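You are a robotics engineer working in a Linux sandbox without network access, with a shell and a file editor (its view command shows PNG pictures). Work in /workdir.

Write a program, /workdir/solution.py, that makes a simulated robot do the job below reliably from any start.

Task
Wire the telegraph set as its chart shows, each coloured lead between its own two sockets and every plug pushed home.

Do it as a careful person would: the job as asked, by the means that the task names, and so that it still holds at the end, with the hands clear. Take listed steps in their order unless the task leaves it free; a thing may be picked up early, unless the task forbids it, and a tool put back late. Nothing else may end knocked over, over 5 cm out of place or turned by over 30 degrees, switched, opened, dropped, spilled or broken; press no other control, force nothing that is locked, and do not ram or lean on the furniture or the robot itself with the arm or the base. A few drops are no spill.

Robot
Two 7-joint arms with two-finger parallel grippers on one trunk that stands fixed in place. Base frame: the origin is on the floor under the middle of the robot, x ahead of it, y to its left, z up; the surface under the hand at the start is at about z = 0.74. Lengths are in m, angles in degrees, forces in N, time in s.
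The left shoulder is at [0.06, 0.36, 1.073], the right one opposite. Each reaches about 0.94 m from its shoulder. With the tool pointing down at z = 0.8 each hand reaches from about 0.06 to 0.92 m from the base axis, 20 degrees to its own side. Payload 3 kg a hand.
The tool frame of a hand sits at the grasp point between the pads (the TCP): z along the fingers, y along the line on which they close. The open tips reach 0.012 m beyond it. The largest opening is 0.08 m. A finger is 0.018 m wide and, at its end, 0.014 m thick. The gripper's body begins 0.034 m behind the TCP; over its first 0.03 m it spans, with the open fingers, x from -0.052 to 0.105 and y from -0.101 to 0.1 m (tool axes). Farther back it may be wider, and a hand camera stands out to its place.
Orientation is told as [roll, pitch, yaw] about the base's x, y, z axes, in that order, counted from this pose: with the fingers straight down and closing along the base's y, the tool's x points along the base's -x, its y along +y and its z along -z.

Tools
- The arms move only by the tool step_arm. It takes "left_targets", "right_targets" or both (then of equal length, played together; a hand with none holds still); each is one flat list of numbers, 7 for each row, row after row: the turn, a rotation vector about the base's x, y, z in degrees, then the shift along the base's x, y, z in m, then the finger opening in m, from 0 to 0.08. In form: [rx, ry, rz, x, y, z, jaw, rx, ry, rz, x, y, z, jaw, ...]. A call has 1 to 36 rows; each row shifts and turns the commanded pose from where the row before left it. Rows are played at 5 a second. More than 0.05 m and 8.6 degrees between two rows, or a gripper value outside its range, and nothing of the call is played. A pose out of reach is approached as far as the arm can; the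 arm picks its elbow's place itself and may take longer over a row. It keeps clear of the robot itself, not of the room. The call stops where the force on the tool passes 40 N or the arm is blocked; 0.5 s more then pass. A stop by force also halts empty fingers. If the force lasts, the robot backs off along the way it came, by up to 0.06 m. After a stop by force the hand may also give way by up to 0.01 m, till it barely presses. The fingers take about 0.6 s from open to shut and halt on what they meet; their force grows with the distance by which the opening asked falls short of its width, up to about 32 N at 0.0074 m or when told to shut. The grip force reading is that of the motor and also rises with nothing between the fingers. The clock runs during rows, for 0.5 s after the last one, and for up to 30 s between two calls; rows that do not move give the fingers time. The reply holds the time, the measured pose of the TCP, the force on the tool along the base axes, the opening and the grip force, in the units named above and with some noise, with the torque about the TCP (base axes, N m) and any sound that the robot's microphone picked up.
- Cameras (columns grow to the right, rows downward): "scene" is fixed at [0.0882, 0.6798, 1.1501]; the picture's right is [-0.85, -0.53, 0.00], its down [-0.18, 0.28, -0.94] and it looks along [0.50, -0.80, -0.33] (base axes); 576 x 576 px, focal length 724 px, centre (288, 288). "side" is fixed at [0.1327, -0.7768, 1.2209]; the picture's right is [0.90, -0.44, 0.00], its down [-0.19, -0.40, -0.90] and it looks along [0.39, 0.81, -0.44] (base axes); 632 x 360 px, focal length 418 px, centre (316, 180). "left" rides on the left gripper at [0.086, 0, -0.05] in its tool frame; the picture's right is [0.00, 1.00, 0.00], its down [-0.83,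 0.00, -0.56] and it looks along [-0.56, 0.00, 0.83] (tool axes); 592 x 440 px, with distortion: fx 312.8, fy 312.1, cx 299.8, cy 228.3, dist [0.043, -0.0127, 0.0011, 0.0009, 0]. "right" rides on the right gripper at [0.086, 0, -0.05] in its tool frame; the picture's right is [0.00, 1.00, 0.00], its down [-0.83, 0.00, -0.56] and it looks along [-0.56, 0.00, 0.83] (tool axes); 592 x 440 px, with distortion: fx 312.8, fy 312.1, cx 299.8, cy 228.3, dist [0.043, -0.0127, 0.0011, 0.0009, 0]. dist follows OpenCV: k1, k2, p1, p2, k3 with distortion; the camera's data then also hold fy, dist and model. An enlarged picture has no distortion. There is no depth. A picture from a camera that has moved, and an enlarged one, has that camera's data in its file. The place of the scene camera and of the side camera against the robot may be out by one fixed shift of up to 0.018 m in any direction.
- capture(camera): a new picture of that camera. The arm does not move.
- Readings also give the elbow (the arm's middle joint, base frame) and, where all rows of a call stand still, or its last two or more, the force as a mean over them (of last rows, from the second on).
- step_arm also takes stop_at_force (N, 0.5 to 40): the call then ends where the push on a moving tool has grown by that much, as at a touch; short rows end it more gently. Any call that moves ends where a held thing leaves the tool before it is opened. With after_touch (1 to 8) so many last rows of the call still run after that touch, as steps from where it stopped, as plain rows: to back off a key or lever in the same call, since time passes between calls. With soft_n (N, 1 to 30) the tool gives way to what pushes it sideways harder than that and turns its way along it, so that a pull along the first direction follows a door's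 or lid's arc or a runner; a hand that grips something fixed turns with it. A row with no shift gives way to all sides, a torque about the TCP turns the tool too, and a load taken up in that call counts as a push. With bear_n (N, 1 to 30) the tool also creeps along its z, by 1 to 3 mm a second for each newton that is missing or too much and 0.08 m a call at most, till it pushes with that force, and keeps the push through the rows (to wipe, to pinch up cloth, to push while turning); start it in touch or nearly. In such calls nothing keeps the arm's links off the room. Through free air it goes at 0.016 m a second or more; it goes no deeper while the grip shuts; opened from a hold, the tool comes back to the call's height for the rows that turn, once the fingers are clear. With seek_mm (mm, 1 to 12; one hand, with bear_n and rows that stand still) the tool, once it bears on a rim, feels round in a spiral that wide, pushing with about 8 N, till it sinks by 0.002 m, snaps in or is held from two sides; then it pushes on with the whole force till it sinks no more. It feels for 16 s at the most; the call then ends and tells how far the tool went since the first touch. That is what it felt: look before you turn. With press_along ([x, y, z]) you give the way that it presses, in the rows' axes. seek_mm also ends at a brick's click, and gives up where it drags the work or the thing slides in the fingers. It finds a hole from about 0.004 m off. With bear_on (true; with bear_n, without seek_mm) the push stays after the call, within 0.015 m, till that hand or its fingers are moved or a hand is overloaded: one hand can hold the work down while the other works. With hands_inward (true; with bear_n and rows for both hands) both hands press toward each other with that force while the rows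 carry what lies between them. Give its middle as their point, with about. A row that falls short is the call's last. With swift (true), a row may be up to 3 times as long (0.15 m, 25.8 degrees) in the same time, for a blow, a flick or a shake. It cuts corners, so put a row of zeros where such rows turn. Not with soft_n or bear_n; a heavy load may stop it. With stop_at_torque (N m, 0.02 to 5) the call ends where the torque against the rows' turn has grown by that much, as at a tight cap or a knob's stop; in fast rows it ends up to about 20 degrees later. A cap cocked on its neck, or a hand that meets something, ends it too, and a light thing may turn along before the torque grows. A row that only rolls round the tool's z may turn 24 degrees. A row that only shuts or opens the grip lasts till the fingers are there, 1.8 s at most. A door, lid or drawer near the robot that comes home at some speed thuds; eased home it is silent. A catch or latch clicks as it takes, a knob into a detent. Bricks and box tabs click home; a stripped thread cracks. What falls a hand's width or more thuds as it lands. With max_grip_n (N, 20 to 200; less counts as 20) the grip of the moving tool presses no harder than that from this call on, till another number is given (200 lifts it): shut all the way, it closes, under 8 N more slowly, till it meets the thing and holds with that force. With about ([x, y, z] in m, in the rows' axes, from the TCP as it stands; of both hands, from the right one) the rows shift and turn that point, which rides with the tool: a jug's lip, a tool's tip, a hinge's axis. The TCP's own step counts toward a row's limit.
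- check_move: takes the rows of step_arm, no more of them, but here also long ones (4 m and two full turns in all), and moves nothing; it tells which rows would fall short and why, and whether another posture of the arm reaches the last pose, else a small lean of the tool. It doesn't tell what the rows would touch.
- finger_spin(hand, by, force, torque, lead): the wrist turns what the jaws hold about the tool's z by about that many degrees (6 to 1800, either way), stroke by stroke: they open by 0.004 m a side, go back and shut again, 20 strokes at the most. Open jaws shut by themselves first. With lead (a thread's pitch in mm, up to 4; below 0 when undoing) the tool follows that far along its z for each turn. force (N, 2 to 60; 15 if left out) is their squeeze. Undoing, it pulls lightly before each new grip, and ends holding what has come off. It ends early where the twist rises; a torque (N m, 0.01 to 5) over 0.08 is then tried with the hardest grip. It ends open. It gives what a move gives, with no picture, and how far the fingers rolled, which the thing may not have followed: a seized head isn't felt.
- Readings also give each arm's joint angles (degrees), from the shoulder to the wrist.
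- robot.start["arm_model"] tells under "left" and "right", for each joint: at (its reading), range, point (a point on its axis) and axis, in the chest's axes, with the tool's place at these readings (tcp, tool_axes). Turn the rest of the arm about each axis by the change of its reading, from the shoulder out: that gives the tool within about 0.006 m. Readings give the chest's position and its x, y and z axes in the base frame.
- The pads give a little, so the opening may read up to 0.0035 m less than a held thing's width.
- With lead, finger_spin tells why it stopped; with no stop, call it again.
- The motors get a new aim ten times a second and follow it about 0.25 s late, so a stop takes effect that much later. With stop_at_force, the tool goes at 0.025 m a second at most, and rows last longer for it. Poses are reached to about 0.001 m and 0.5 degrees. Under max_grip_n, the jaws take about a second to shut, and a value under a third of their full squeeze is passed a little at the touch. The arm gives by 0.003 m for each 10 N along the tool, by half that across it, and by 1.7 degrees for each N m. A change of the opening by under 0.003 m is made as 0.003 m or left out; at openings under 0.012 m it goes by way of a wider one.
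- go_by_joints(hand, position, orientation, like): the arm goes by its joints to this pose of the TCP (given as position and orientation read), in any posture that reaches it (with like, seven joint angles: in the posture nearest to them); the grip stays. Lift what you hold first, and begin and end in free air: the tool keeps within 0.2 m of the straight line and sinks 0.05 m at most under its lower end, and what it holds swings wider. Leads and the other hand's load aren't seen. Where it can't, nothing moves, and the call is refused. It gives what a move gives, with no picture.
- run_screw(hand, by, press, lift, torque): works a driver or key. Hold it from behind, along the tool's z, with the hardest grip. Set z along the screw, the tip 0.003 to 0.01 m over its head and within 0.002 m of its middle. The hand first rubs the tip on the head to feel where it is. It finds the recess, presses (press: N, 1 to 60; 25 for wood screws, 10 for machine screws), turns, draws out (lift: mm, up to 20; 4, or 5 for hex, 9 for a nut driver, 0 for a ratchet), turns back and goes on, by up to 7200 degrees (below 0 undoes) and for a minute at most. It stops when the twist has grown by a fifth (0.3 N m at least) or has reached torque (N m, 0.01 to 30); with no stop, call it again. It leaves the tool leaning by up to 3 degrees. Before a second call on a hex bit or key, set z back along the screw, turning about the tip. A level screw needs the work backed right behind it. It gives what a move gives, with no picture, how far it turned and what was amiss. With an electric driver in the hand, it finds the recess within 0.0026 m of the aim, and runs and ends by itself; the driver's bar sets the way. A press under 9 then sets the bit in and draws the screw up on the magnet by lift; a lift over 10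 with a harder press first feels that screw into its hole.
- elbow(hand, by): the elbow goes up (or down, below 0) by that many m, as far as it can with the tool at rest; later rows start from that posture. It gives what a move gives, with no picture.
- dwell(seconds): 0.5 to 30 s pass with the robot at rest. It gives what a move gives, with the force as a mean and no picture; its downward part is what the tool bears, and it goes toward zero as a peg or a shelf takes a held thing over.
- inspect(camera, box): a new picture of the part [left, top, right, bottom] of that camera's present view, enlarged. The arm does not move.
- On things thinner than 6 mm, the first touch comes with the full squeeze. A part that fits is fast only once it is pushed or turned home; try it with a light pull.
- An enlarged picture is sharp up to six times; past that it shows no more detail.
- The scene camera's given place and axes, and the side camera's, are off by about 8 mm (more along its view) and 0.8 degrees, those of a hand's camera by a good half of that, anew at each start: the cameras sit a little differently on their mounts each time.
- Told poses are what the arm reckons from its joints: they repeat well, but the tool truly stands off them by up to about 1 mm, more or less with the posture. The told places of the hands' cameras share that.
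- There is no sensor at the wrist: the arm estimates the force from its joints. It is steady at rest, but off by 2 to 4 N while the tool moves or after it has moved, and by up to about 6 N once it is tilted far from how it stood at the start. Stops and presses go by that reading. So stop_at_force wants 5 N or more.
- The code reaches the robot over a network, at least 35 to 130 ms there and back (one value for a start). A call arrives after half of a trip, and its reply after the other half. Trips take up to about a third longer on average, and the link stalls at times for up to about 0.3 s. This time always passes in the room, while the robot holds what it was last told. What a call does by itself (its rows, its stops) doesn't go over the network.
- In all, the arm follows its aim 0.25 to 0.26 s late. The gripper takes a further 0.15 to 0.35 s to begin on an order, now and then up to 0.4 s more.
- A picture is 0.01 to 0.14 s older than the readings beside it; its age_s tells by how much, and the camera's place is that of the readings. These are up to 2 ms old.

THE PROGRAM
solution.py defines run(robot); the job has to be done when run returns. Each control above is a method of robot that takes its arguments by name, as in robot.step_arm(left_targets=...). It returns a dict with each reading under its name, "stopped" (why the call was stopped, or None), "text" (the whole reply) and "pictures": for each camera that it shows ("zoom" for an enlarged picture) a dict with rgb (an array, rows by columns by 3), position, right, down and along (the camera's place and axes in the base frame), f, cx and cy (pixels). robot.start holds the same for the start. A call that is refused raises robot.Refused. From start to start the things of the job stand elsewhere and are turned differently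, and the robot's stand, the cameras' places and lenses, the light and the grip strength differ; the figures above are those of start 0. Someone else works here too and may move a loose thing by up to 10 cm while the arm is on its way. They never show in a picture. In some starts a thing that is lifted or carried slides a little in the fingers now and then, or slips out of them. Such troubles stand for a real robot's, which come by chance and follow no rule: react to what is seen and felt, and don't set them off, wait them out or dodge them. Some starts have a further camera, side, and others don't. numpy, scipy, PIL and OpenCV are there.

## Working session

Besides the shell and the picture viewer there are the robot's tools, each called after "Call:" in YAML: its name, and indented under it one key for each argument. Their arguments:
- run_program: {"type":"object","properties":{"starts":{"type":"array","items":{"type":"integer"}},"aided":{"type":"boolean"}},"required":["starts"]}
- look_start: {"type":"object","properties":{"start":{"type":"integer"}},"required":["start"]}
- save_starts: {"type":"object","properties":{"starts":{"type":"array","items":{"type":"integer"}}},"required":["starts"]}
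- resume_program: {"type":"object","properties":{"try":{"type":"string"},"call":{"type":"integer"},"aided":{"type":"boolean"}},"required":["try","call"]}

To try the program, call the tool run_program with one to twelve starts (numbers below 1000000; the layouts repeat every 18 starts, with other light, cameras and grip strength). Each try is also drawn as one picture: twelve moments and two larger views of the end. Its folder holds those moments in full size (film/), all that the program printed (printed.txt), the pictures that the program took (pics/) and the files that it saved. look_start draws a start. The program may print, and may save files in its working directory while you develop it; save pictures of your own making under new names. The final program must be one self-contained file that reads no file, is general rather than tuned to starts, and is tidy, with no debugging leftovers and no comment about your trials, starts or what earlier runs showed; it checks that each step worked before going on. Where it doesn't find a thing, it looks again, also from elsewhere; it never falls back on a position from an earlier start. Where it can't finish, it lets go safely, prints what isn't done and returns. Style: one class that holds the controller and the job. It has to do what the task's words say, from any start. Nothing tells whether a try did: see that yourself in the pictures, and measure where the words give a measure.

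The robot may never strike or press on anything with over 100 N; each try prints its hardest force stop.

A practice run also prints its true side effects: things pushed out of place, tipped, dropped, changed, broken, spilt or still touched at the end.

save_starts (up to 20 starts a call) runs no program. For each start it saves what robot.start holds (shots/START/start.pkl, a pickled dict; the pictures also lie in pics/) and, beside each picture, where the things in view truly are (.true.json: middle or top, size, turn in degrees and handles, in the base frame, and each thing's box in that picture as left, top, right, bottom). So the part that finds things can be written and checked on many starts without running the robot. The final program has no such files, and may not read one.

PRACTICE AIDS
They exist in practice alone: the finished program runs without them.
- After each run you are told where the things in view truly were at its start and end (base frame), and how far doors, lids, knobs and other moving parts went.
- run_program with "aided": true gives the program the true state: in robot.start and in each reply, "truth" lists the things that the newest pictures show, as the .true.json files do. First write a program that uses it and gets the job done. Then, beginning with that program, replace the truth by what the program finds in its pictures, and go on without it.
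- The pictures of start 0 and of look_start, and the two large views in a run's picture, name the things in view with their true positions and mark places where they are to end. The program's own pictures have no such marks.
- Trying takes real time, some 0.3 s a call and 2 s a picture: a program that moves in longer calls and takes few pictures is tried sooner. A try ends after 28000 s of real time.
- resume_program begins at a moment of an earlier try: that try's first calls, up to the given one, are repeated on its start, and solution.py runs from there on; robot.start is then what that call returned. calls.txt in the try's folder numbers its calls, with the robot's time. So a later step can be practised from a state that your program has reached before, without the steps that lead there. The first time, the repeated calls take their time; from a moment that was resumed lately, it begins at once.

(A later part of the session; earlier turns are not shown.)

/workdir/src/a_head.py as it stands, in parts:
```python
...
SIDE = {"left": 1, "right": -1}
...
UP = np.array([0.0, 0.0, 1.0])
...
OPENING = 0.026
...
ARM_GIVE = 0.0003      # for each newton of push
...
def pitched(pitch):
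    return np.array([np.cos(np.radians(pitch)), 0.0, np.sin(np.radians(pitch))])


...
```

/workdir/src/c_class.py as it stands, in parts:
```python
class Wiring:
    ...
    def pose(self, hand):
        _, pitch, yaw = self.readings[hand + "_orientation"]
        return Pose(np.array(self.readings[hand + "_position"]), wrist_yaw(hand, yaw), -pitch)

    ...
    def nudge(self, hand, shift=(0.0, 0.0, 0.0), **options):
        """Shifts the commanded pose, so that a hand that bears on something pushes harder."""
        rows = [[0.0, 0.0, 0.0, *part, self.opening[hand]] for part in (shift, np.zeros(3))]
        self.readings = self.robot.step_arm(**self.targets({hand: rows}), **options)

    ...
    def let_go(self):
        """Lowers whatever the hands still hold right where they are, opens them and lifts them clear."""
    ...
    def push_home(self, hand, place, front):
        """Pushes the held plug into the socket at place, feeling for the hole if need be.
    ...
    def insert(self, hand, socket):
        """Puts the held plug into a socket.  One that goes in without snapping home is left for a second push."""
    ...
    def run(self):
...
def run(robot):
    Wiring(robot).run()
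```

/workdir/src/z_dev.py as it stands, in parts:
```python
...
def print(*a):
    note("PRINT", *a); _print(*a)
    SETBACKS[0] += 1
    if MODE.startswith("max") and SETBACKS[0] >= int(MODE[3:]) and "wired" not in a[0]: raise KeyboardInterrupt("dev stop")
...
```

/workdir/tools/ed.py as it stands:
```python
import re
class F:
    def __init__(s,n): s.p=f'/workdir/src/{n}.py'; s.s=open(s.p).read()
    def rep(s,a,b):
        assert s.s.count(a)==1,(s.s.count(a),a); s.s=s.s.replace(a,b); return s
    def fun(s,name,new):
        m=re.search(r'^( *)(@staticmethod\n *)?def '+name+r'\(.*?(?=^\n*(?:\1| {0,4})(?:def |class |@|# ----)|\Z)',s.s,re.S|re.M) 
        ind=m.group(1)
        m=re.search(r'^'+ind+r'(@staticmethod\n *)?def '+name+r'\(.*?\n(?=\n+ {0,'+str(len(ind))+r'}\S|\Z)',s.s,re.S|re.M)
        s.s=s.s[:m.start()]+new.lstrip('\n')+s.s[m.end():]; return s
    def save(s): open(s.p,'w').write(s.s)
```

```bash
cd /workdir && grep "push_again\|< push_home\|BEAR\|bear_n\|stopped\|PRINT\|check:" runs/048_start210/trace.txt | sed -E -e 's/\{.stop_at_force.: /{/; s/the force on the tool changed.*//; s/\] \[[-0-9., ]*\] F/] F/g; s/ o0\.[0-9]*//g; s/ t[0-9.]+ / /; s/^ +//; s/\{.bear_n.*True\}/BEAR/' | cut -c1-130; tools/tr.sh 042_start202 250 | cut -c1-220 | head -60
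```

```text
> push_again (0, 0.002)
#11 {6} r [0.6018, -0.0269, 0.8197] F[1.6, 0.6, -1.6] stopped in row 9 (right hand): 
#12 BEAR r [0.6019, -0.0267, 0.8196] F[0.4, -3.2, 24.4] 
#13 BEAR r [0.6019, -0.0267, 0.8196] F[5.3, -2.2, 28.6] 
< push_home (True, -0.0005479, 16.81) 0.0s
> push_again (6, 0)
#36 {6} l [0.6029, 0.1268, 0.8187] F[-0.9, -0.3, 1.3] stopped in row 12 (left hand): 
#37 BEAR l [0.6028, 0.1265, 0.8186] F[-4.6, 2.3, 24.5] 
#38 BEAR l [0.6027, 0.1265, 0.8186] F[0.6, 2.8, 27.9] 
< push_home (False, -0.003724, 25.78) 0.0s
> push_again (5, 0)
#63 {6} l [0.6033, 0.1273, 0.8185] F[-0.6, 1.5, 0.1] stopped in row 11 (left hand): 
#64 BEAR l [0.6034, 0.1271, 0.8185] F[-3.8, 4.1, 23.8] 
#65 BEAR l [0.6033, 0.1271, 0.8185] F[1.4, 4.9, 26.9] 
< push_home (False, -0.001409, 30.09) 0.0s
> push_again (1, 0)
#90 {6} r [0.6034, -0.1567, 0.8197] F[1.3, 1.3, 0.5] stopped in row 8 (right hand): 
#91 BEAR r [0.6033, -0.1565, 0.8196] F[-0.9, -2.6, 25.0] 
#92 BEAR r [0.6032, -0.1565, 0.8196] F[7.1, -2.0, 29.0] 
< push_home (False, -0.000309, 31.11) 0.0s
> push_again (4, 0)
< push_home (False, -0.003605, 27.1) 0.0s
#251 > insert (right, 4)
   #258 STOP 402.1 {'': 9} r [0.673, -0.1121, 0.7819] [-0.3, -10.8, 1.2] F[-0.9, 0.2, -0.9] o0.0127 
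   #259 SEEK went the first touch: [0.0071, 0.0001, 0.0006]
#281 < survey (<yellow [[0.633 0.024] 81 m0.86 NOGRIP loop] [[0.57 -0.445] -96 r -0.09]>)
#281 > relay (<yellow 
#291 < course ([0.4422 -0.26 1.26], -90, 12) ([0.4909 0.2583 0.78], 84, 12) cost [0.23, 0.24, 0.25] 822
#312 < survey (<yellow [[0.489 0.262] 84 l -0.05] [[0.446 -0.205] -93 r -0.04]>)
#312 > wire (<yellow 
#330 > insert (right, 6)
#353 > insert (left, 3)
#374 > check_plugs ()
#378 < plug_gaps {0:-0.00108 1:-0.001112 2:-0.001232 3:-0.0008806 4:-0.001476 5:-0.001766 7:-0.001749} 0.4s
#381 < check_plugs {} 0.4s
#392 < survey (<yellow [[0.683 -0.243] -24 L450 NOGRIP loop]>)
#392 > relay (<yellow 
#392 > pick (1, (0.3545, right, ([0.6464 -0.2277 0.747], -18.34, 12)), (0.0008, 0.0075))
#399 > put_plug_down (right, 0.03935)
#400 < course ([0.4596 -0.2845 0.8], -123.6, 12) ([0.4596 -0.2845 0.8], -123.6, 12) cost [0.76, 0.77, 0.78] 820
#418 < survey (<yellow [[0.38 -0.36] -143 L455 r -0.07]>)
#418 > wire (<yellow 
#428 > insert (right, 6)
#432 PRINT setback: the plug sits badly in the fingers
#433 > put_plug_down (right)
#434 < course ([0.5415 -0.3623 0.8], -103.7, 12) ([0.5415 -0.3623 0.8], -103.7, 12) cost [0.5, 0.51, 0.54] 820
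#454 < survey (<yellow [[0.55 -0.374] -70 L455 r -0.07]>)
#454 > wire (<yellow 
#464 > insert (right, 6)
#468 PRINT setback: the plug sits badly in the fingers
#469 > put_plug_down (right)
#470 < course ([0.5433 -0.3628 0.8], -103.6, 12) ([0.5433 -0.3628 0.8], -103.6, 12) cost [0.5, 0.51, 0.54] 820
#490 < survey (<yellow [[0.552 -0.372] -68 L455 r -0.07]>)
#490 > wire (<yellow 
#500 > insert (right, 6)
   #507 STOP 840.0 {'': 9} r [0.6761, -0.2424, 0.7839] [0.0, -30.9, 1.4] F[-0.9, 1.0, 0.4] o0.0127 
   #508 SEEK went the first touch: [0.0011, 0.0005, 0.0055]
#524 > check_plugs ()
#528 < plug_gaps {0:-0.0004776 1:-0.0004778 2:-0.001317 3:-0.0009947 4:-0.003048 5:-0.003729 6:0.0163 7:-0.004473} 0.3s
#528 < check_plugs {6:0.02014} 0.3s
#528 > push_again (6, 0.02014)
#532 PRINT setback: the plug in SOUNDER 1 cannot be gripped
#536 > check_plugs ()
#540 < plug_gaps {0:-0.0003297 1:-8.176e-05 2:1.175e-05 3:0.0008541 4:-0.0004919 5:-0.0006988 6:0.02007 7:-0.0003096} 0.3s
#540 < check_plugs {6:0.02009} 0.3s
#540 > push_again (6, 0.02009)
#544 PRINT setback: the plug in SOUNDER 1 cannot be gripped
#548 > check_plugs ()
#552 < plug_gaps {0:-0.0001366 1:0.00027 2:0.0001695 3:0.0008678 4:2.339e-05 5:-8.242e-05 6:0.0205 7:0.0002672} 0.3s
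#552 < check_plugs {6:0.0202} 0.3s
#552 > push_again (6, 0.0202)
#556 PRINT setback: the plug in SOUNDER 1 cannot be gripped
#560 > check_plugs ()
#564 < plug_gaps {0:-0.0001598 1:0.0002236 2:0.0001039 3:0.0008104 4:-0.0003507 5:-0.0004599 6:0.01987 7:-0.000175} 0.3s
#564 < check_plugs {6:0.01994} 0.3s
#564 > push_again (6, 0.01994)
#568 PRINT setback: the plug in SOUNDER 1 cannot be gripped
#572 > check_plugs ()
#576 < plug_gaps {0:-0.0001493 1:0.0001942 2:0.0001325 3:0.0009126 4:-0.0004833 5:-0.000625 6:0.0198 7:-0.0003228} 0.3s
#576 < check_plugs {6:0.01996} 0.3s
#576 > push_again (6, 0.01996)
#580 PRINT setback: the plug in SOUNDER 1 cannot be gripped
```

```bash
cd /workdir && cat > tmp/x_cur.py <<'EOF'
def experiment(job, rec):
    for h in SIDE:
        job.holding[h] = 1; job.opening[h] = 0.0; job.picked_at[h] = job.pose(h)
    job.insert("right", 6); job.insert("left", 3); job.run()
EOF
python3 tools/build.py full 042_start202:330 tmp/x_cur.py; grep "fit_held" runs/042_start202/trace.txt | tail -6
```

```text
state [ 0.7008 -0.0758  0.7739  1.4246 -0.0642] {0, 1, 2, 4, 5, 7} {0, 1, 2, 4, 5, 7}
< fit_held_plug ([ 0.016  -0.     -0.0111], -11.1, 1.074) 0.6s
< fit_held_plug ([ 0.0113 -0.0001 -0.0202], -30.85, 1.095) 0.6s
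< fit_held_plug ([ 0.0166  0.0003 -0.0105], -10.2, 1.171) 0.6s
< fit_held_plug ([ 0.0101 -0.0001 -0.0224], -40.6, 1.046) 0.6s
< fit_held_plug ([ 0.0177 -0.0001 -0.0088], -0.5641, 1.045) 0.6s
< fit_held_plug ([ 0.0103 -0.0001 -0.017 ], -30.57, 1.087) 0.6s
```

Call:
resume_program:
  try: "042_start202"
  call: 330

```text
start 202: the program ran to its end; ended at 680 s after 92 calls; force stops 0; side effects: none; picture: runs/049_start202/film.png
truly, at the start (base frame, m): red lead middle [0.585, 0.032, 0.743]; red plug middle [0.571, 0.269, 0.747], turned 5.0 degrees; red plug middle [0.625, -0.202, 0.747], turned -162.0 degrees; yellow lead middle [0.597, -0.209, 0.743]; yellow plug middle [0.636, 0.025, 0.747], turned -11.0 degrees; yellow plug middle [0.569, -0.446, 0.747], turned 174.0 degrees; blue lead middle [0.548, -0.119, 0.744]; blue plug middle [0.505, 0.114, 0.747], turned 8.0 degrees; blue plug middle [0.631, -0.337, 0.747], turned -140.0 degrees; green lead middle [0.422, -0.042, 0.743]; green plug middle [0.424, 0.196, 0.747], turned -1.0 degrees; green plug middle [0.417, -0.28, 0.747], turned 179.0 degrees; new wheel middle [0.58, -0.535, 0.772], turned -90.0 degrees; lens tube middle [0.655, 0.415, 0.8], turned -90.0 degrees; wheel stand middle [0.62, -0.535, 0.756], turned -90.0 degrees; black eyepiece middle [0.6, 0.415, 0.77], turned -90.0 degrees
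truly, at the end (base frame, m): red lead middle [0.564, 0.056, 0.753]; red plug middle [0.688, 0.018, 0.774], turned -88.0 degrees; red plug middle [0.686, 0.09, 0.774], turned -89.0 degrees; yellow lead middle [0.573, -0.147, 0.755]; yellow plug middle [0.695, -0.242, 0.774], turned -88.0 degrees; yellow plug middle [0.689, -0.04, 0.774], turned -89.0 degrees; blue lead middle [0.57, -0.239, 0.755]; blue plug middle [0.693, -0.17, 0.774], turned -89.0 degrees; blue plug middle [0.696, -0.3, 0.774], turned -88.0 degrees; green lead middle [0.578, 0.022, 0.755]; green plug middle [0.685, 0.148, 0.774], turned -89.0 degrees; green plug middle [0.691, -0.112, 0.774], turned -89.0 degrees; swivel mirror middle [0.544, 0.415, 0.784], turned -75.0 degrees; brass column middle [0.45, 0.455, 0.757], turned -90.0 degrees; knurled nut middle [0.455, 0.37, 0.747], turned -90.0 degrees; black eyepiece middle [0.6, 0.415, 0.77], turned -90.0 degrees
all four leads are wired as the chart shows, and every plug is home
steps: push_again
```

```bash
cd /workdir && cat > tools/sh.sh <<'EOF'
#!/bin/bash
# sh.sh RUN from to : terse raw trace
cd /workdir; awk -v a=$2 -v b=$3 '/^      #/{n=substr($1,2)+0} n>=a&&n<=b' runs/$1/trace.txt | grep -v "inspect\|capture" | sed -E -e 's/\{.stop_at_force.: /{/; s/the force on the tool changed.*//; s/ t[0-9.]+ / /; s/^ +//; s/\{.bear_n.: ([0-9]+).*\}/BEAR\1/' | cut -c1-${4:-150}
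EOF
chmod +x tools/sh.sh; tools/sh.sh 049_start202 0 24; grep "push_again\|push_home\|plug_gaps\|check_plugs" runs/049_start202/trace.txt
```

```text
> insert (right, 6)
#2  l [0.5482, 0.0345, 0.9196] [0.0, -11.9, 1.4] F[-0.4, -0.9, -1.4] o0.013 r [0.6359, -0.2729, 0.8431] [0.1, -12.3, 1.3] F[0.5, 1.2, 0.8] o0.0127 
< fit_set ([ 0.701  -0.0759  0.7742  1.4354 -0.0661], ((6))) 0.0s
< aim_at [ 0.7051 -0.2419  0.7744] 0.1s
< fit_held_plug ([ 0.0123  0.     -0.0088], -4.843, 0.9905) 0.9s
#5 {10} r [0.6736, -0.2423, 0.7796] [0.1, -9.9, 1.3] F[-0.4, 0.7, 0.6] o0.0127 
#6 {10} r [0.6736, -0.2424, 0.7798] [0.0, -9.9, 1.3] F[-0.6, 0.4, 0.6] o0.0127 
#7 {9} r [0.6805, -0.2426, 0.7808] [0.0, -9.8, 1.5] F[0.0, 0.8, -0.8] o0.0127 stopped in row 10 (right hand): 
#8  r [0.6805, -0.2426, 0.7808] [0.0, -9.8, 1.4] F[-4.0, 0.2, 2.4] o0.0127 
#9  r [0.6806, -0.2425, 0.7809] [-0.1, -9.6, 1.4] F[-9.8, -2.2, 2.4] o0.0127 
#10  r [0.6807, -0.2425, 0.781] [-0.1, -9.5, 1.5] F[-12.4, -1.6, 2.8] o0.0127 
#11  r [0.6818, -0.2423, 0.7807] [-0.2, -9.5, 1.7] F[-15.8, 0.1, 3.5] o0.0127 
#12  r [0.6818, -0.2423, 0.7807] [-0.3, -9.5, 1.7] F[-19.2, -0.6, 4.7] o0.0127 
#13  r [0.6818, -0.2423, 0.7807] [-0.2, -9.5, 1.8] F[-5.1, 1.0, -0.8] o0.0127 
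< push_home (False, 0.009775, 18.62) 0.0s
#14 {13} r [0.6539, -0.2429, 0.781] [-0.1, -10.0, 1.6] F[-0.6, 1.4, 0.6] o0.0127 
#15  r [0.6443, -0.2442, 0.9195] [0.0, -9.6, 1.5] F[0.1, -0.7, 0.3] o0.0127 
#17  l [0.5479, 0.0344, 0.9197] [0.0, -11.9, 1.4] F[0.2, 0.3, -1.6] o0.013 r [0.6364, -0.2713, 0.8439] [0.3, -12.1, 1.5] F[-0.9, 0.9, 0.7] o0.0127 
< fit_set ([ 0.701  -0.0761  0.7742  1.4388 -0.0666], ((6))) 0.0s
< aim_at [ 0.7052 -0.2421  0.7744] 0.1s
< fit_held_plug ([ 0.0149  0.     -0.0099], -1.793, 1.118) 0.9s
#20 {10} r [0.6706, -0.2429, 0.7796] [0.2, -10.2, 1.4] F[-0.9, 1.3, 0.4] o0.0127 
#21 {10} r [0.6716, -0.2433, 0.7795] [-0.4, -10.1, 1.5] F[-0.8, 0.7, -0.3] o0.0127 
#22 {9} r [0.6795, -0.2425, 0.7802] [0.3, -9.8, 1.5] F[-8.2, 0.5, 5.9] o0.0127 
#23  r [0.6802, -0.2428, 0.7803] [0.3, -9.7, 1.5] F[-5.8, 1.9, 0.7] o0.0127 
#24  r [0.6806, -0.2428, 0.7804] [0.3, -9.6, 1.5] F[-10.1, 1.7, 2.2] o0.0127 
< push_home (False, 0.009775, 18.62) 0.0s
< push_home (False, -0.005734, 25.9) 0.1s
< push_home (True, -0.0004312, 20.63) 0.1s
> check_plugs ()
< plug_gaps {0:-0.0008825 1:-0.0009158 2:-0.0006775 3:-0.0008164 4:-0.001822 5:-0.002115 6:3.632e-05 7:-0.002262} 0.5s
< check_plugs {6:0.002} 0.5s
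> push_again (6, 0.002)
< push_home (True, -0.0001674, 13.63) 0.0s
> check_plugs ()
< plug_gaps {0:-0.0002477 1:-3.143e-05 2:9.38e-05 3:0.0004471 4:-0.0003009 5:-0.0005341 6:1.614e-05 7:-5.372e-05} 0.5s
< check_plugs {} 0.5s
```

```bash
cd /workdir && cat > tmp/e6.py <<'EOF'
import sys; sys.path.insert(0,'/workdir/tools')
from ed import F
c=F('c_class')
c.fun("inch",'''
    def inch(self, hand, shift, idle):
        """Shifts a plug in its socket, giving way to side loads that would jam it; idle is the reading without load."""
        load = self.readings[hand + "_ft_force"] - idle
        self.nudge(hand, shift + 0.5 * ARM_GIVE * (load - load @ self.inward * self.inward))
''')
c.rep('''    def push_home(self, hand, place, front):
        """Pushes the held plug into the socket at place, feeling for the hole if need be.

''','''    def push_home(self, hand, place, front, sag=0.0):
        """Pushes the held plug into the socket at place, feeling for the hole if need be.

        Once the pin is in, the hand rises by sag, which levels a plug that it holds askew.
''')
c.rep('''        for _ in range(16):
            if "snap"''','''        for count in range(16):
            if "snap"''')
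c.rep('''            self.inch(hand, 0.0015, idle)
''','''            self.inch(hand, sag / 2 * UP if count < 2 and abs(sag) > 0.001 else 0.0015 * self.inward, idle)
''')
c.rep('''            push = there and self.push_home(hand, place, front)
''','''            push = there and self.push_home(hand, place, front, tip[0] * pitched(pitch + level.tilt)[2])
''')
c.save()
EOF
python3 tmp/e6.py; python3 tools/build.py full 042_start202:330 tmp/x_cur.py
```

```text
state [ 0.7008 -0.0758  0.7739  1.4246 -0.0642] {0, 1, 2, 4, 5, 7} {0, 1, 2, 4, 5, 7}
```

Call:
resume_program:
  try: "042_start202"
  call: 330

```text
start 202: the program ran to its end; ended at 616 s after 54 calls; force stops 0; side effects: none; picture: runs/050_start202/film.png
truly, at the start (base frame, m): red lead middle [0.585, 0.032, 0.743]; red plug middle [0.571, 0.269, 0.747], turned 5.0 degrees; red plug middle [0.625, -0.202, 0.747], turned -162.0 degrees; yellow lead middle [0.597, -0.209, 0.743]; yellow plug middle [0.636, 0.025, 0.747], turned -11.0 degrees; yellow plug middle [0.569, -0.446, 0.747], turned 174.0 degrees; blue lead middle [0.548, -0.119, 0.744]; blue plug middle [0.505, 0.114, 0.747], turned 8.0 degrees; blue plug middle [0.631, -0.337, 0.747], turned -140.0 degrees; green lead middle [0.422, -0.042, 0.743]; green plug middle [0.424, 0.196, 0.747], turned -1.0 degrees; green plug middle [0.417, -0.28, 0.747], turned 179.0 degrees; new wheel middle [0.58, -0.535, 0.772], turned -90.0 degrees; lens tube middle [0.655, 0.415, 0.8], turned -90.0 degrees; wheel stand middle [0.62, -0.535, 0.756], turned -90.0 degrees; black eyepiece middle [0.6, 0.415, 0.77], turned -90.0 degrees
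truly, at the end (base frame, m): red lead middle [0.564, 0.056, 0.752]; red plug middle [0.688, 0.018, 0.774], turned -88.0 degrees; red plug middle [0.686, 0.09, 0.774], turned -89.0 degrees; yellow lead middle [0.573, -0.148, 0.755]; yellow plug middle [0.694, -0.242, 0.774], turned -89.0 degrees; yellow plug middle [0.69, -0.04, 0.774], turned -89.0 degrees; blue lead middle [0.57, -0.239, 0.755]; blue plug middle [0.693, -0.17, 0.774], turned -89.0 degrees; blue plug middle [0.696, -0.3, 0.774], turned -88.0 degrees; green lead middle [0.578, 0.022, 0.755]; green plug middle [0.685, 0.148, 0.774], turned -89.0 degrees; green plug middle [0.691, -0.112, 0.774], turned -89.0 degrees; swivel mirror middle [0.544, 0.415, 0.784], turned -75.0 degrees; brass column middle [0.45, 0.455, 0.757], turned -90.0 degrees; knurled nut middle [0.455, 0.37, 0.747], turned -90.0 degrees; black eyepiece middle [0.6, 0.415, 0.77], turned -90.0 degrees
all four leads are wired as the chart shows, and every plug is home
steps:
```

```bash
cd /workdir && tools/sh.sh 050_start202 0 24
```

```text
> insert (right, 6)
#2  l [0.5483, 0.0345, 0.9197] [0.0, -11.9, 1.4] F[-0.8, -1.0, -0.9] o0.0132 r [0.6359, -0.2728, 0.8431] [0.3, -12.2, 1.1] F[-0.2, 1.0, 0.6] o0.0127 
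< fit_set ([ 0.7009 -0.0759  0.7741  1.4333 -0.0658], ((6))) 0.0s
< aim_at [ 0.7051 -0.2418  0.7743] 0.1s
< fit_held_plug ([ 0.0151  0.     -0.0106], -7.486, 1.121) 0.9s
#5 {10} r [0.6702, -0.2426, 0.7818] [-0.2, -9.7, 1.6] F[-0.5, 0.2, 0.7] o0.0127 
#6 {10} r [0.6702, -0.2426, 0.782] [-0.2, -9.7, 1.6] F[-0.2, 0.4, 0.7] o0.0127 
#7 {9} r [0.6791, -0.2423, 0.7819] [0.2, -10.3, 1.5] F[-3.4, -0.9, 0.2] o0.0127 
#8  r [0.6792, -0.2423, 0.7819] [0.2, -10.3, 1.5] F[-4.0, -0.6, 0.6] o0.0127 
#9  r [0.6795, -0.2423, 0.7824] [0.2, -10.0, 1.5] F[-3.4, -0.6, -1.1] o0.0127 
#10  r [0.6806, -0.2423, 0.7821] [0.2, -10.0, 1.5] F[-4.8, 0.0, 0.6] o0.0127 
#11  r [0.6822, -0.2423, 0.7822] [0.3, -9.9, 1.5] F[-3.6, 1.6, 0.2] o0.0127 
#12  r [0.6832, -0.2423, 0.782] [0.2, -10.0, 1.4] F[-5.5, 0.4, 1.3] o0.0127 
#13  r [0.6837, -0.2423, 0.7821] [0.2, -9.9, 1.5] F[-7.0, 0.7, 0.7] o0.0127 
#14  r [0.6846, -0.242, 0.7822] [0.2, -9.8, 1.4] F[-9.5, -0.3, 1.5] o0.0127 
#15  r [0.6853, -0.2422, 0.7823] [0.2, -9.7, 1.4] F[-13.4, 0.0, 3.0] o0.0127 
#16  r [0.6858, -0.2422, 0.7824] [0.1, -9.6, 1.4] F[-15.8, -0.2, 3.0] o0.0127 
#17  r [0.687, -0.2421, 0.7822] [0.1, -9.5, 1.5] F[-16.1, -1.0, 2.8] o0.0129 
#18  r [0.6883, -0.2421, 0.7823] [0.1, -9.5, 1.5] F[-17.7, -0.5, 2.5] o0.0127 
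#19  r [0.6897, -0.2421, 0.7823] [0.1, -9.4, 1.5] F[-16.2, -0.4, 0.8] o0.0127  heard: snap
#20  r [0.6898, -0.242, 0.7824] [0.1, -9.3, 1.6] F[-20.6, -0.8, 1.8] o0.0127 
#21  r [0.6897, -0.2421, 0.7824] [0.2, -9.6, 1.5] F[-4.8, 0.9, -2.3] o0.0127 
< push_home (True, -0.001244, 17.52) 0.1s
#22  r [0.6897, -0.2421, 0.7824] [0.3, -9.5, 1.5] F[-0.6, 0.3, -0.2] o0.0258 
#23  r [0.6825, -0.2431, 0.9207] [0.1, -10.0, 1.5] F[-1.0, 0.9, 1.4] o0.0258 
> insert (left, 3)
```

```bash
cd /workdir && cat > tmp/x_cur.py <<'EOF'
def experiment(job, rec):
    h = "right"; job.opening["left"] = OPENING
    job.holding[h] = 1; job.opening[h] = 0.0; job.picked_at[h] = job.pose(h)
    job.plugged.discard(6); job.seated.discard(6)
    job.insert("right", 6); job.run()
EOF
python3 tools/build.py full 042_start202:464 tmp/x_cur.py
```

```text
state [ 0.7015 -0.076   0.7738  1.4371 -0.057 ] {0, 1, 2, 3, 4, 5, 6, 7} {0, 1, 2, 3, 4, 5, 6, 7}
```

Call:
resume_program:
  try: "042_start202"
  call: 464

```text
start 202: the program ran to its end; ended at 775 s after 3 calls; force stops 0; side effects: none; picture: runs/051_start202/film.png
truly, at the start (base frame, m): red lead middle [0.585, 0.032, 0.743]; red plug middle [0.571, 0.269, 0.747], turned 5.0 degrees; red plug middle [0.625, -0.202, 0.747], turned -162.0 degrees; yellow lead middle [0.597, -0.209, 0.743]; yellow plug middle [0.636, 0.025, 0.747], turned -11.0 degrees; yellow plug middle [0.569, -0.446, 0.747], turned 174.0 degrees; blue lead middle [0.548, -0.119, 0.744]; blue plug middle [0.505, 0.114, 0.747], turned 8.0 degrees; blue plug middle [0.631, -0.337, 0.747], turned -140.0 degrees; green lead middle [0.422, -0.042, 0.743]; green plug middle [0.424, 0.196, 0.747], turned -1.0 degrees; green plug middle [0.417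, -0.28, 0.747], turned 179.0 degrees; new wheel middle [0.58, -0.535, 0.772], turned -90.0 degrees; lens tube middle [0.655, 0.415, 0.8], turned -90.0 degrees; wheel stand middle [0.62, -0.535, 0.756], turned -90.0 degrees; black eyepiece middle [0.6, 0.415, 0.77], turned -90.0 degrees
truly, at the end (base frame, m): red lead middle [0.564, 0.056, 0.753]; red plug middle [0.688, 0.018, 0.774], turned -88.0 degrees; red plug middle [0.686, 0.09, 0.774], turned -89.0 degrees; yellow lead middle [0.506, -0.127, 0.748]; yellow plug middle [0.472, -0.322, 0.751], turned -157.0 degrees; yellow plug middle [0.684, -0.04, 0.775], turned -88.0 degrees; blue lead middle [0.57, -0.239, 0.755]; blue plug middle [0.693, -0.17, 0.774], turned -89.0 degrees; blue plug middle [0.696, -0.3, 0.774], turned -88.0 degrees; green lead middle [0.578, 0.021, 0.755]; green plug middle [0.685, 0.148, 0.774], turned -89.0 degrees; green plug middle [0.691, -0.112, 0.774], turned -89.0 degrees; telegraph set middle [0.764, -0.074, 0.813], turned -89.0 degrees; new wheel middle [0.58, -0.535, 0.772], turned -90.0 degrees; wheel stand middle [0.62, -0.535, 0.756], turned -90.0 degrees; brass column middle [0.45, 0.455, 0.757], turned -90.0 degrees
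Traceback (most recent call last):
  File "solution.py", line 1565, in run
    if "experiment" in globals(): experiment(job, rec)
                                  ~~~~~~~~~~^^^^^^^^^^
  File "solution.py", line 1580, in experiment
    job.insert("right", 6); job.run()
    ~~~~~~~~~~^^^^^^^^^^^^
  File "solution.py", line 1526, in g
    try: r = f(*a, **k)
             ~^^^^^^^^^
  File "solution.py", line 1250, in insert
    front, pitch = self.held_plug(hand)
                   ~~~~~~~~~~~~~~^^^^^^
  File "solution.py", line 1183, in held_plug
    raise RuntimeError("the plug has slipped in the fingers")
RuntimeError: the plug has slipped in the fingers

steps:
```

Call:
resume_program:
  try: "042_start202"
  call: 428

```text
start 202: the program ran to its end; ended at 705 s after 3 calls; force stops 0; side effects: none; picture: runs/052_start202/film.png
truly, at the start (base frame, m): red lead middle [0.585, 0.032, 0.743]; red plug middle [0.571, 0.269, 0.747], turned 5.0 degrees; red plug middle [0.625, -0.202, 0.747], turned -162.0 degrees; yellow lead middle [0.597, -0.209, 0.743]; yellow plug middle [0.636, 0.025, 0.747], turned -11.0 degrees; yellow plug middle [0.569, -0.446, 0.747], turned 174.0 degrees; blue lead middle [0.548, -0.119, 0.744]; blue plug middle [0.505, 0.114, 0.747], turned 8.0 degrees; blue plug middle [0.631, -0.337, 0.747], turned -140.0 degrees; green lead middle [0.422, -0.042, 0.743]; green plug middle [0.424, 0.196, 0.747], turned -1.0 degrees; green plug middle [0.417, -0.28, 0.747], turned 179.0 degrees; new wheel middle [0.58, -0.535, 0.772], turned -90.0 degrees; lens tube middle [0.655, 0.415, 0.8], turned -90.0 degrees; wheel stand middle [0.62, -0.535, 0.756], turned -90.0 degrees; black eyepiece middle [0.6, 0.415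, 0.77], turned -90.0 degrees
truly, at the end (base frame, m): red lead middle [0.564, 0.056, 0.752]; red plug middle [0.688, 0.018, 0.774], turned -88.0 degrees; red plug middle [0.686, 0.09, 0.774], turned -89.0 degrees; yellow lead middle [0.497, -0.109, 0.746]; yellow plug middle [0.436, -0.319, 0.747], turned -29.0 degrees; yellow plug middle [0.662, -0.007, 0.747], turned -118.0 degrees; blue lead middle [0.57, -0.239, 0.755]; blue plug middle [0.693, -0.17, 0.774], turned -89.0 degrees; blue plug middle [0.696, -0.3, 0.774], turned -88.0 degrees; green lead middle [0.578, 0.021, 0.756]; green plug middle [0.685, 0.148, 0.774], turned -89.0 degrees; green plug middle [0.691, -0.112, 0.774], turned -89.0 degrees; telegraph set middle [0.764, -0.074, 0.813], turned -89.0 degrees; new wheel middle [0.58, -0.535, 0.772], turned -90.0 degrees; wheel stand middle [0.62, -0.535, 0.756], turned -90.0 degrees; brass column middle [0.45, 0.455, 0.757], turned -90.0 degrees
Traceback (most recent call last):
  File "solution.py", line 1565, in run
    if "experiment" in globals(): experiment(job, rec)
                                  ~~~~~~~~~~^^^^^^^^^^
  File "solution.py", line 1580, in experiment
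    job.insert("right", 6); job.run()
    ~~~~~~~~~~^^^^^^^^^^^^
  File "solution.py", line 1526, in g
    try: r = f(*a, **k)
             ~^^^^^^^^^
  File "solution.py", line 1250, in insert
    front, pitch = self.held_plug(hand)
                   ~~~~~~~~~~~~~~^^^^^^
  File "solution.py", line 1183, in held_plug
    raise RuntimeError("the plug has slipped in the fingers")
RuntimeError: the plug has slipped in the fingers

steps:
```

```bash
cd /workdir && tools/sh.sh 051_start202 0 24 300 | head; tools/sh.sh 042_start202 456 468 230; tail -8 runs/051_start202/calls.txt; python3 - <<'EOF'
import pickle
for r in ('051_start202','052_start202'):
    log=pickle.load(open(f'/workdir/runs/{r}/log.pkl','rb')); print(log[0][2]['text'][:700].replace('\n',' | ')); print()
EOF
```

```text
> insert (right, 6)
#2  l [0.3598, 0.5993, 1.0207] [0.1, -0.3, -0.1] F[-0.4, -1.0, -0.7] o0.0255 r [0.6365, -0.2728, 0.8448] [-0.1, -12.0, 1.5] F[-0.3, 1.3, 2.6] o0.0 
< fit_set ([ 0.7014 -0.0757  0.7736  1.4291 -0.0558], ((6))) 0.0s
< aim_at [ 0.7055 -0.2417  0.7738] 0.1s
! insert RuntimeError('the plug has slipped in the fingers')
Traceback (most recent call last):
File "solution.py", line 1565, in run
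if "experiment" in globals(): experiment(job, rec)
~~~~~~~~~~^^^^^^^^^^
File "solution.py", line 1580, in experiment
#456  r [0.5472, -0.3684, 0.9211] [-0.2, -12.3, -69.8] F[0.1, 0.4, 1.7] o0.026 
#458  r [0.5478, -0.3696, 0.7995] [0.1, -11.9, -69.6] F[-0.8, 1.4, 1.4] o0.026 
#459 {8} r [0.5482, -0.3703, 0.7603] [0.2, -11.8, -69.6] F[-1.1, 0.3, 0.5] o0.026 
#460 {6} r [0.548, -0.3696, 0.7541] [-0.1, -11.9, -69.6] F[0.5, 1.4, 0.5] o0.026 stopped in row 10 (right hand): 
#461  r [0.5477, -0.3705, 0.7553] [-0.1, -12.0, -69.6] F[-0.2, 0.3, 0.8] o0.026 
< touch_down True 0.0s
#462  r [0.5476, -0.3705, 0.7552] [-0.1, -12.0, -69.6] F[-0.2, 0.3, 0.8] o0.0129 
> lift_by_one_plug (right, 6)
#463  l [0.3596, 0.6004, 1.0203] [0.0, -0.3, 0.0] F[0.0, -2.1, -1.0] o0.0265 
#464 {11} r [0.5568, -0.2454, 0.9196] [-0.1, -12.1, 1.5] F[-0.8, 1.1, -0.2] o0.0129 
> insert (right, 6)
#466  l [0.3604, 0.6003, 1.0201] [-0.2, 0.3, 0.0] F[-1.3, -0.9, -1.6] o0.0265 r [0.6363, -0.2724, 0.8441] [-0.1, -12.1, 1.5] F[-0.9, 2.2, 0.5] o0.0129 
< fit_set ([ 0.7014 -0.0759  0.7737  1.4327 -0.0563], ((6))) 0.0s
< aim_at [ 0.7056 -0.2418  0.7738] 0.0s
< fit_held_plug ([ 0.0177 -0.0001 -0.0088], -0.5641, 1.045) 0.6s
! insert RuntimeError('the plug sits badly in the fingers')
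! wire RuntimeError('the plug sits badly in the fingers')
PRINT setback: the plug sits badly in the fingers
460 758.3 s step_arm
461 759.0 s step_arm
462 760.4 s step_arm
463 763.0 s step_arm
464 773.5 s step_arm
465 773.5 s check_move
466 775.3 s step_arm
467 775.3 s capture
time: 773.5 | left_position: [0.3621, 0.6, 1.0197] | left_orientation: [-0.3, 0.3, -0.1] | left_ft_force: [-1.1, -0.2, -1.5] | left_torque: [-0.12, 0.09, -0.15] | left_opening: 0.0255 | left_finger_force: 0.0 | left_joint angles: [-25.0, -25.1, -13.4, 151.7, -7.0, 53.4, -33.1] | left_elbow: [-0.004, 0.3509, 1.3929] | right_position: [0.5561, -0.2449, 0.92] | right_orientation: [-0.1, -12.0, 1.7] | right_ft_force: [-0.7, 1.8, 0.4] | right_torque: [-0.33, -0.09, -0.06] | right_opening: 0.0 | right_finger_force: 19.1 | right_joint angles: [0.8, 4.0, 12.0, 143.2, -8.9, 21.4, 18.9] | right_elbow: [0.162, -0.342, 1.3831] | right joints allow a turn about the tool's z of: [100.0, -230.0] | chest position: [-0.0, 0.0, 1.073] | chest axe

time: 703.1 | left_position: [0.3603, 0.6005, 1.0202] | left_orientation: [0.0, -0.1, 0.3] | left_ft_force: [-0.2, 0.0, -1.7] | left_torque: [0.02, 0.08, -0.04] | left_opening: 0.0263 | left_finger_force: 0.0 | left_joint angles: [-21.3, -26.1, -17.4, 152.2, -9.3, 53.3, -31.1] | left_elbow: [-0.013, 0.3579, 1.3909] | right_position: [0.5538, -0.2459, 0.9203] | right_orientation: [-0.2, -11.9, 1.8] | right_ft_force: [-1.4, 1.5, 0.4] | right_torque: [-0.27, -0.24, -0.07] | right_opening: 0.0 | right_finger_force: 17.5 | right_joint angles: [-90.3, -14.3, 106.8, 142.6, 25.8, 23.7, -6.2] | right_elbow: [0.139, -0.259, 1.3731] | right joints allow a turn about the tool's z of: [150.0, -220.0] | chest position: [-0.0001, -0.0001, 1.
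```

```bash
cd /workdir && cat > tmp/x_cur.py <<'EOF'
def experiment(job, rec):
    job.opening = dict.fromkeys(SIDE, OPENING)
    job.plugged.discard(6); job.seated.discard(6)
    job.let_go(); job.run()
EOF
python3 tools/build.py full 042_start202:464 tmp/x_cur.py
```

```text
state [ 0.7015 -0.076   0.7738  1.4371 -0.057 ] {0, 1, 2, 3, 4, 5, 6, 7} {0, 1, 2, 3, 4, 5, 6, 7}
```

Call:
resume_program:
  try: "042_start202"
  call: 464

```text
start 202: the program ran to its end; ended at 990 s after 140 calls; force stops 0; side effects: none; picture: runs/053_start202/film.png
truly, at the start (base frame, m): red lead middle [0.585, 0.032, 0.743]; red plug middle [0.571, 0.269, 0.747], turned 5.0 degrees; red plug middle [0.625, -0.202, 0.747], turned -162.0 degrees; yellow lead middle [0.597, -0.209, 0.743]; yellow plug middle [0.636, 0.025, 0.747], turned -11.0 degrees; yellow plug middle [0.569, -0.446, 0.747], turned 174.0 degrees; blue lead middle [0.548, -0.119, 0.744]; blue plug middle [0.505, 0.114, 0.747], turned 8.0 degrees; blue plug middle [0.631, -0.337, 0.747], turned -140.0 degrees; green lead middle [0.422, -0.042, 0.743]; green plug middle [0.424, 0.196, 0.747], turned -1.0 degrees; green plug middle [0.417, -0.28, 0.747], turned 179.0 degrees; new wheel middle [0.58, -0.535, 0.772], turned -90.0 degrees; lens tube middle [0.655, 0.415, 0.8], turned -90.0 degrees; wheel stand middle [0.62, -0.535, 0.756], turned -90.0 degrees; black eyepiece middle [0.6, 0.415, 0.77], turned -90.0 degrees
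truly, at the end (base frame, m): red lead middle [0.565, 0.055, 0.753]; red plug middle [0.69, 0.017, 0.774], turned -88.0 degrees; red plug middle [0.687, 0.089, 0.774], turned -88.0 degrees; yellow lead middle [0.576, -0.14, 0.758]; yellow plug middle [0.698, -0.242, 0.773], turned -88.0 degrees; yellow plug middle [0.691, -0.041, 0.774], turned -88.0 degrees; blue lead middle [0.574, -0.241, 0.755]; blue plug middle [0.696, -0.17, 0.774], turned -89.0 degrees; blue plug middle [0.7, -0.301, 0.774], turned -88.0 degrees; green lead middle [0.58, 0.02, 0.755]; green plug middle [0.685, 0.147, 0.774], turned -88.0 degrees; green plug middle [0.694, -0.113, 0.774], turned -88.0 degrees; swivel mirror middle [0.544, 0.415, 0.784], turned -75.0 degrees; brass column middle [0.45, 0.455, 0.757], turned -90.0 degrees; knurled nut middle [0.455, 0.37, 0.747], turned -90.0 degrees; black eyepiece middle [0.6, 0.415, 0.77], turned -90.0 degrees
all four leads are wired as the chart shows, and every plug is home
steps: wire push_again push_again
```

Call:
resume_program:
  try: "042_start202"
  call: 428

```text
start 202: the program ran to its end; ended at 904 s after 132 calls; force stops 0; side effects: none; picture: runs/054_start202/film.png
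truly, at the start (base frame, m): red lead middle [0.585, 0.032, 0.743]; red plug middle [0.571, 0.269, 0.747], turned 5.0 degrees; red plug middle [0.625, -0.202, 0.747], turned -162.0 degrees; yellow lead middle [0.597, -0.209, 0.743]; yellow plug middle [0.636, 0.025, 0.747], turned -11.0 degrees; yellow plug middle [0.569, -0.446, 0.747], turned 174.0 degrees; blue lead middle [0.548, -0.119, 0.744]; blue plug middle [0.505, 0.114, 0.747], turned 8.0 degrees; blue plug middle [0.631, -0.337, 0.747], turned -140.0 degrees; green lead middle [0.422, -0.042, 0.743]; green plug middle [0.424, 0.196, 0.747], turned -1.0 degrees; green plug middle [0.417, -0.28, 0.747], turned 179.0 degrees; new wheel middle [0.58, -0.535, 0.772], turned -90.0 degrees; lens tube middle [0.655, 0.415, 0.8], turned -90.0 degrees; wheel stand middle [0.62, -0.535, 0.756], turned -90.0 degrees; black eyepiece middle [0.6, 0.415, 0.77], turned -90.0 degrees
truly, at the end (base frame, m): red lead middle [0.564, 0.056, 0.752]; red plug middle [0.689, 0.018, 0.774], turned -88.0 degrees; red plug middle [0.686, 0.09, 0.774], turned -89.0 degrees; yellow lead middle [0.578, -0.165, 0.762]; yellow plug middle [0.694, -0.242, 0.774], turned 90.0 degrees; yellow plug middle [0.69, -0.04, 0.774], turned 90.0 degrees; blue lead middle [0.57, -0.242, 0.755]; blue plug middle [0.693, -0.17, 0.774], turned -89.0 degrees; blue plug middle [0.696, -0.3, 0.774], turned -88.0 degrees; green lead middle [0.578, 0.021, 0.756]; green plug middle [0.685, 0.148, 0.774], turned -89.0 degrees; green plug middle [0.692, -0.112, 0.774], turned -89.0 degrees; swivel mirror middle [0.544, 0.415, 0.784], turned -75.0 degrees; brass column middle [0.45, 0.455, 0.757], turned -90.0 degrees; knurled nut middle [0.455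, 0.37, 0.747], turned -90.0 degrees; black eyepiece middle [0.6, 0.415, 0.77], turned -90.0 degrees
all four leads are wired as the chart shows, and every plug is home
steps: wire relay pick put_plug_down wire
```

```bash
cd /workdir && for r in 053 054; do grep "fit_held\|push_again\|< push_home\|check_plugs \|plug_gaps\|PRINT\|> insert" runs/${r}_start202/trace.txt | grep -v "> check" | cut -c1-170; done; n=$(grep -B1 "> insert" runs/053_start202/trace.txt | head -1 | sed -E 's/ *#([0-9]+).*/\1/'); tools/sh.sh 053_start202 $((n+3)) $((n+50)) | grep -v "^#.* l \[" | head -50
```

```text
> insert (right, 6)
< fit_held_plug ([ 0.012   0.     -0.0034], 2.52, 1.055) 0.8s
< push_home (False, 0.01051, 18.04) 0.0s
< fit_held_plug ([ 0.0122 -0.0001 -0.0007], 4.977, 1.096) 0.8s
< push_home (False, 0.00992, 19.86) 0.0s
< fit_held_plug ([ 0.0176 -0.0003 -0.007 ], -3.202, 1.028) 0.8s
< push_home (False, -0.004944, 20.83) 0.1s
< plug_gaps {0:-0.0007674 1:-0.001169 2:-0.002114 3:0.002783 4:-0.003473 5:-0.004213 6:0.000453 7:-0.005258} 0.4s
< check_plugs {3:0.00542 6:0.005188} 0.4s
> push_again (3, 0.00542)
< push_home (True, 0.001111, 22.53) 0.0s
< plug_gaps {0:-0.0002341 1:0.0001349 2:9.655e-05 3:0.0002636 4:-0.0001212 5:-0.0002676 6:0.005093 7:0.0001869} 0.4s
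< check_plugs {6:0.004882} 0.4s
> push_again (6, 0.004882)
< push_home (True, -0.0001295, 25.86) 0.0s
< plug_gaps {0:0.0002372 1:0.0003701 2:0.0002781 3:0.0007319 4:-0.0003285 5:-0.0004308 6:-0.0001838 7:-0.0001362} 0.4s
< check_plugs {} 0.4s
PRINT all four leads are wired as the chart shows, and every plug is home
> insert (right, 6)
< fit_held_plug ([ 0.0149  0.     -0.0107], -11.49, 1.14) 0.8s
< push_home (True, 5.118e-06, 13.49) 0.0s
< plug_gaps {0:-0.0007543 1:-0.0009747 2:-0.0007457 4:-0.001021 5:-0.00143 6:-0.001348 7:-0.001391} 0.4s
< check_plugs {} 0.4s
> insert (right, 3)
< fit_held_plug ([ 0.0148  0.     -0.0103], -10.49, 1.139) 0.9s
< push_home (True, -8.7e-05, 25.26) 0.0s
< plug_gaps {0:-0.0006765 1:-0.0007499 2:-0.0006211 3:-0.00062 4:-0.001341 5:-0.001549 6:-0.001425 7:-0.00136} 0.4s
< check_plugs {} 0.4s
PRINT all four leads are wired as the chart shows, and every plug is home
< fit_set ([ 0.7014 -0.0759  0.7737  1.4295 -0.0558], ((6))) 0.0s
< aim_at [ 0.7055 -0.2418  0.7738] 0.0s
< fit_held_plug ([ 0.012   0.     -0.0034], 2.52, 1.055) 0.8s
#26 {10} r [0.6753, -0.2434, 0.7717] [0.2, -10.2, 1.1] F[-1.8, -0.1, 1.1] o0.0127 
#27 {10} r [0.6753, -0.2425, 0.7727] [0.3, -9.7, 1.6] F[-1.3, 0.9, 0.6] o0.0127 
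#28 {9} r [0.6795, -0.2425, 0.7728] [-0.2, -9.6, 1.6] F[1.2, 1.5, 1.3] o0.0127 stopped in row 9 (right hand): 
#29 BEAR8 r [0.6824, -0.2426, 0.7736] [-0.3, -9.6, 2.0] F[-2.5, 1.5, 2.4] o0.0127 stopped in row 2 (right hand): it sank and bears again, or is held f
#30  r [0.6824, -0.2426, 0.7738] [-0.3, -9.3, 2.0] F[1.3, 2.0, -4.7] o0.0127 
#31  r [0.6824, -0.2425, 0.7742] [-0.3, -9.2, 2.0] F[2.6, 2.1, -5.9] o0.0127 
#32  r [0.6824, -0.2424, 0.7742] [-0.4, -9.2, 1.9] F[-5.7, 0.6, -4.7] o0.0127 
#33  r [0.6827, -0.2424, 0.7742] [-0.4, -9.2, 1.9] F[-8.6, 0.8, -2.2] o0.0127 
#34  r [0.6827, -0.2424, 0.7743] [-0.4, -9.2, 2.0] F[-15.5, 0.5, -0.2] o0.0127 
#35  r [0.6827, -0.2424, 0.7743] [-0.4, -9.1, 1.9] F[-19.3, -0.8, 0.9] o0.0127 
#36  r [0.6827, -0.2424, 0.7743] [-0.4, -9.2, 1.9] F[-6.5, 0.3, -2.7] o0.0127 
< push_home (False, 0.01051, 18.04) 0.0s
#37 {13} r [0.6547, -0.2435, 0.7758] [0.0, -9.8, 1.9] F[0.1, 1.8, 0.3] o0.0129 
#38  r [0.6456, -0.2438, 0.9189] [0.1, -9.4, 1.9] F[0.9, 2.0, -0.3] o0.0129 
< fit_set ([ 0.7014 -0.0756  0.7737  1.4288 -0.0559], ((6))) 0.0s
< aim_at [ 0.7055 -0.2416  0.7738] 0.1s
< fit_held_plug ([ 0.0122 -0.0001 -0.0007], 4.977, 1.096) 0.8s
#43 {10} r [0.6754, -0.2419, 0.7679] [-0.2, -10.2, 1.7] F[-1.2, 1.6, 0.7] o0.0127 
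#44 {10} r [0.6766, -0.2417, 0.7689] [-0.1, -9.7, 1.7] F[0.2, 1.6, 0.2] o0.0127 
#45 {9} r [0.6782, -0.2424, 0.7683] [-0.1, -9.7, 1.7] F[-2.0, 1.3, -0.4] o0.0127 stopped in row 6 (right hand): 
#46 BEAR8 r [0.6826, -0.2424, 0.773] [-0.2, -9.7, 1.7] F[-1.2, 0.8, 1.5] o0.0127 stopped in row 2 (right hand): it sank and bears again, or is held fr
#47  r [0.6826, -0.2424, 0.7732] [-0.2, -9.4, 1.8] F[2.2, 0.7, -5.6] o0.0127 
#48  r [0.6823, -0.2424, 0.775] [-0.2, -9.2, 1.8] F[-3.4, 1.1, -9.5] o0.0127 
#49  r [0.6823, -0.2424, 0.7751] [-0.2, -9.3, 1.8] F[-7.4, 1.0, -7.4] o0.0127 
#50  r [0.6831, -0.2424, 0.775] [-0.2, -9.5, 1.8] F[-11.4, 0.0, -2.0] o0.0127 
#51  r [0.6832, -0.2424, 0.775] [-0.2, -9.4, 1.9] F[-15.2, -0.1, -0.7] o0.0127 
#52  r [0.6835, -0.2426, 0.7751] [-0.2, -9.3, 1.8] F[-19.6, -1.1, 1.4] o0.0127 
#53  r [0.6835, -0.2426, 0.7751] [-0.1, -9.4, 1.9] F[-4.6, 1.4, -3.2] o0.0127 
< push_home (False, 0.00992, 19.86) 0.0s
#54 {13} r [0.6536, -0.2446, 0.7754] [-0.2, -9.8, 1.7] F[0.3, 0.9, 1.3] o0.0129 
#55  r [0.6451, -0.2449, 0.9189] [0.0, -9.5, 1.7] F[0.3, 0.6, -1.3] o0.0129 
< fit_set ([ 0.7014 -0.0759  0.7736  1.4279 -0.0555], ((6))) 0.0s
< aim_at [ 0.7055 -0.2418  0.7738] 0.1s
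< fit_held_plug ([ 0.0176 -0.0003 -0.007 ], -3.202, 1.028) 0.8s
#60 {10} r [0.6687, -0.243, 0.7754] [-0.1, -10.3, 1.2] F[-0.8, 0.8, 0.5] o0.0127 
#61 {10} r [0.669, -0.2419, 0.7756] [0.0, -9.8, 1.7] F[-1.1, 0.6, 1.4] o0.0127 
#62 {9} r [0.6789, -0.2418, 0.7762] [0.0, -9.8, 1.6] F[0.2, 0.8, 1.2] o0.0127 
#63  r [0.6787, -0.2419, 0.7778] [0.0, -9.8, 1.6] F[-1.0, 0.6, 0.6] o0.0127 
#64  r [0.6788, -0.242, 0.778] [0.0, -9.5, 1.7] F[-2.7, 1.3, -2.4] o0.0127 
#65  r [0.6791, -0.2421, 0.7776] [0.0, -9.6, 1.7] F[-4.9, 1.5, -1.3] o0.0127 
#66  r [0.6813, -0.2423, 0.7769] [0.0, -9.5, 1.6] F[-4.0, 0.1, -2.0] o0.0127 
#67  r [0.6819, -0.2424, 0.7768] [0.0, -9.5, 1.6] F[-5.4, 0.2, -2.5] o0.0127 
#68  r [0.6833, -0.2422, 0.7764] [0.0, -9.5, 1.6] F[-6.6, -1.3, -0.5] o0.0127 
#69  r [0.6846, -0.2422, 0.7764] [0.0, -9.5, 1.6] F[-6.4, -1.2, 0.1] o0.0127 
#70  r [0.6854, -0.2423, 0.7767] [-0.1, -9.4, 1.6] F[-10.0, -0.3, 1.4] o0.0127 
#71  r [0.6854, -0.2423, 0.7767] [-0.1, -9.4, 1.6] F[-12.7, -0.7, 2.2] o0.0127 
```

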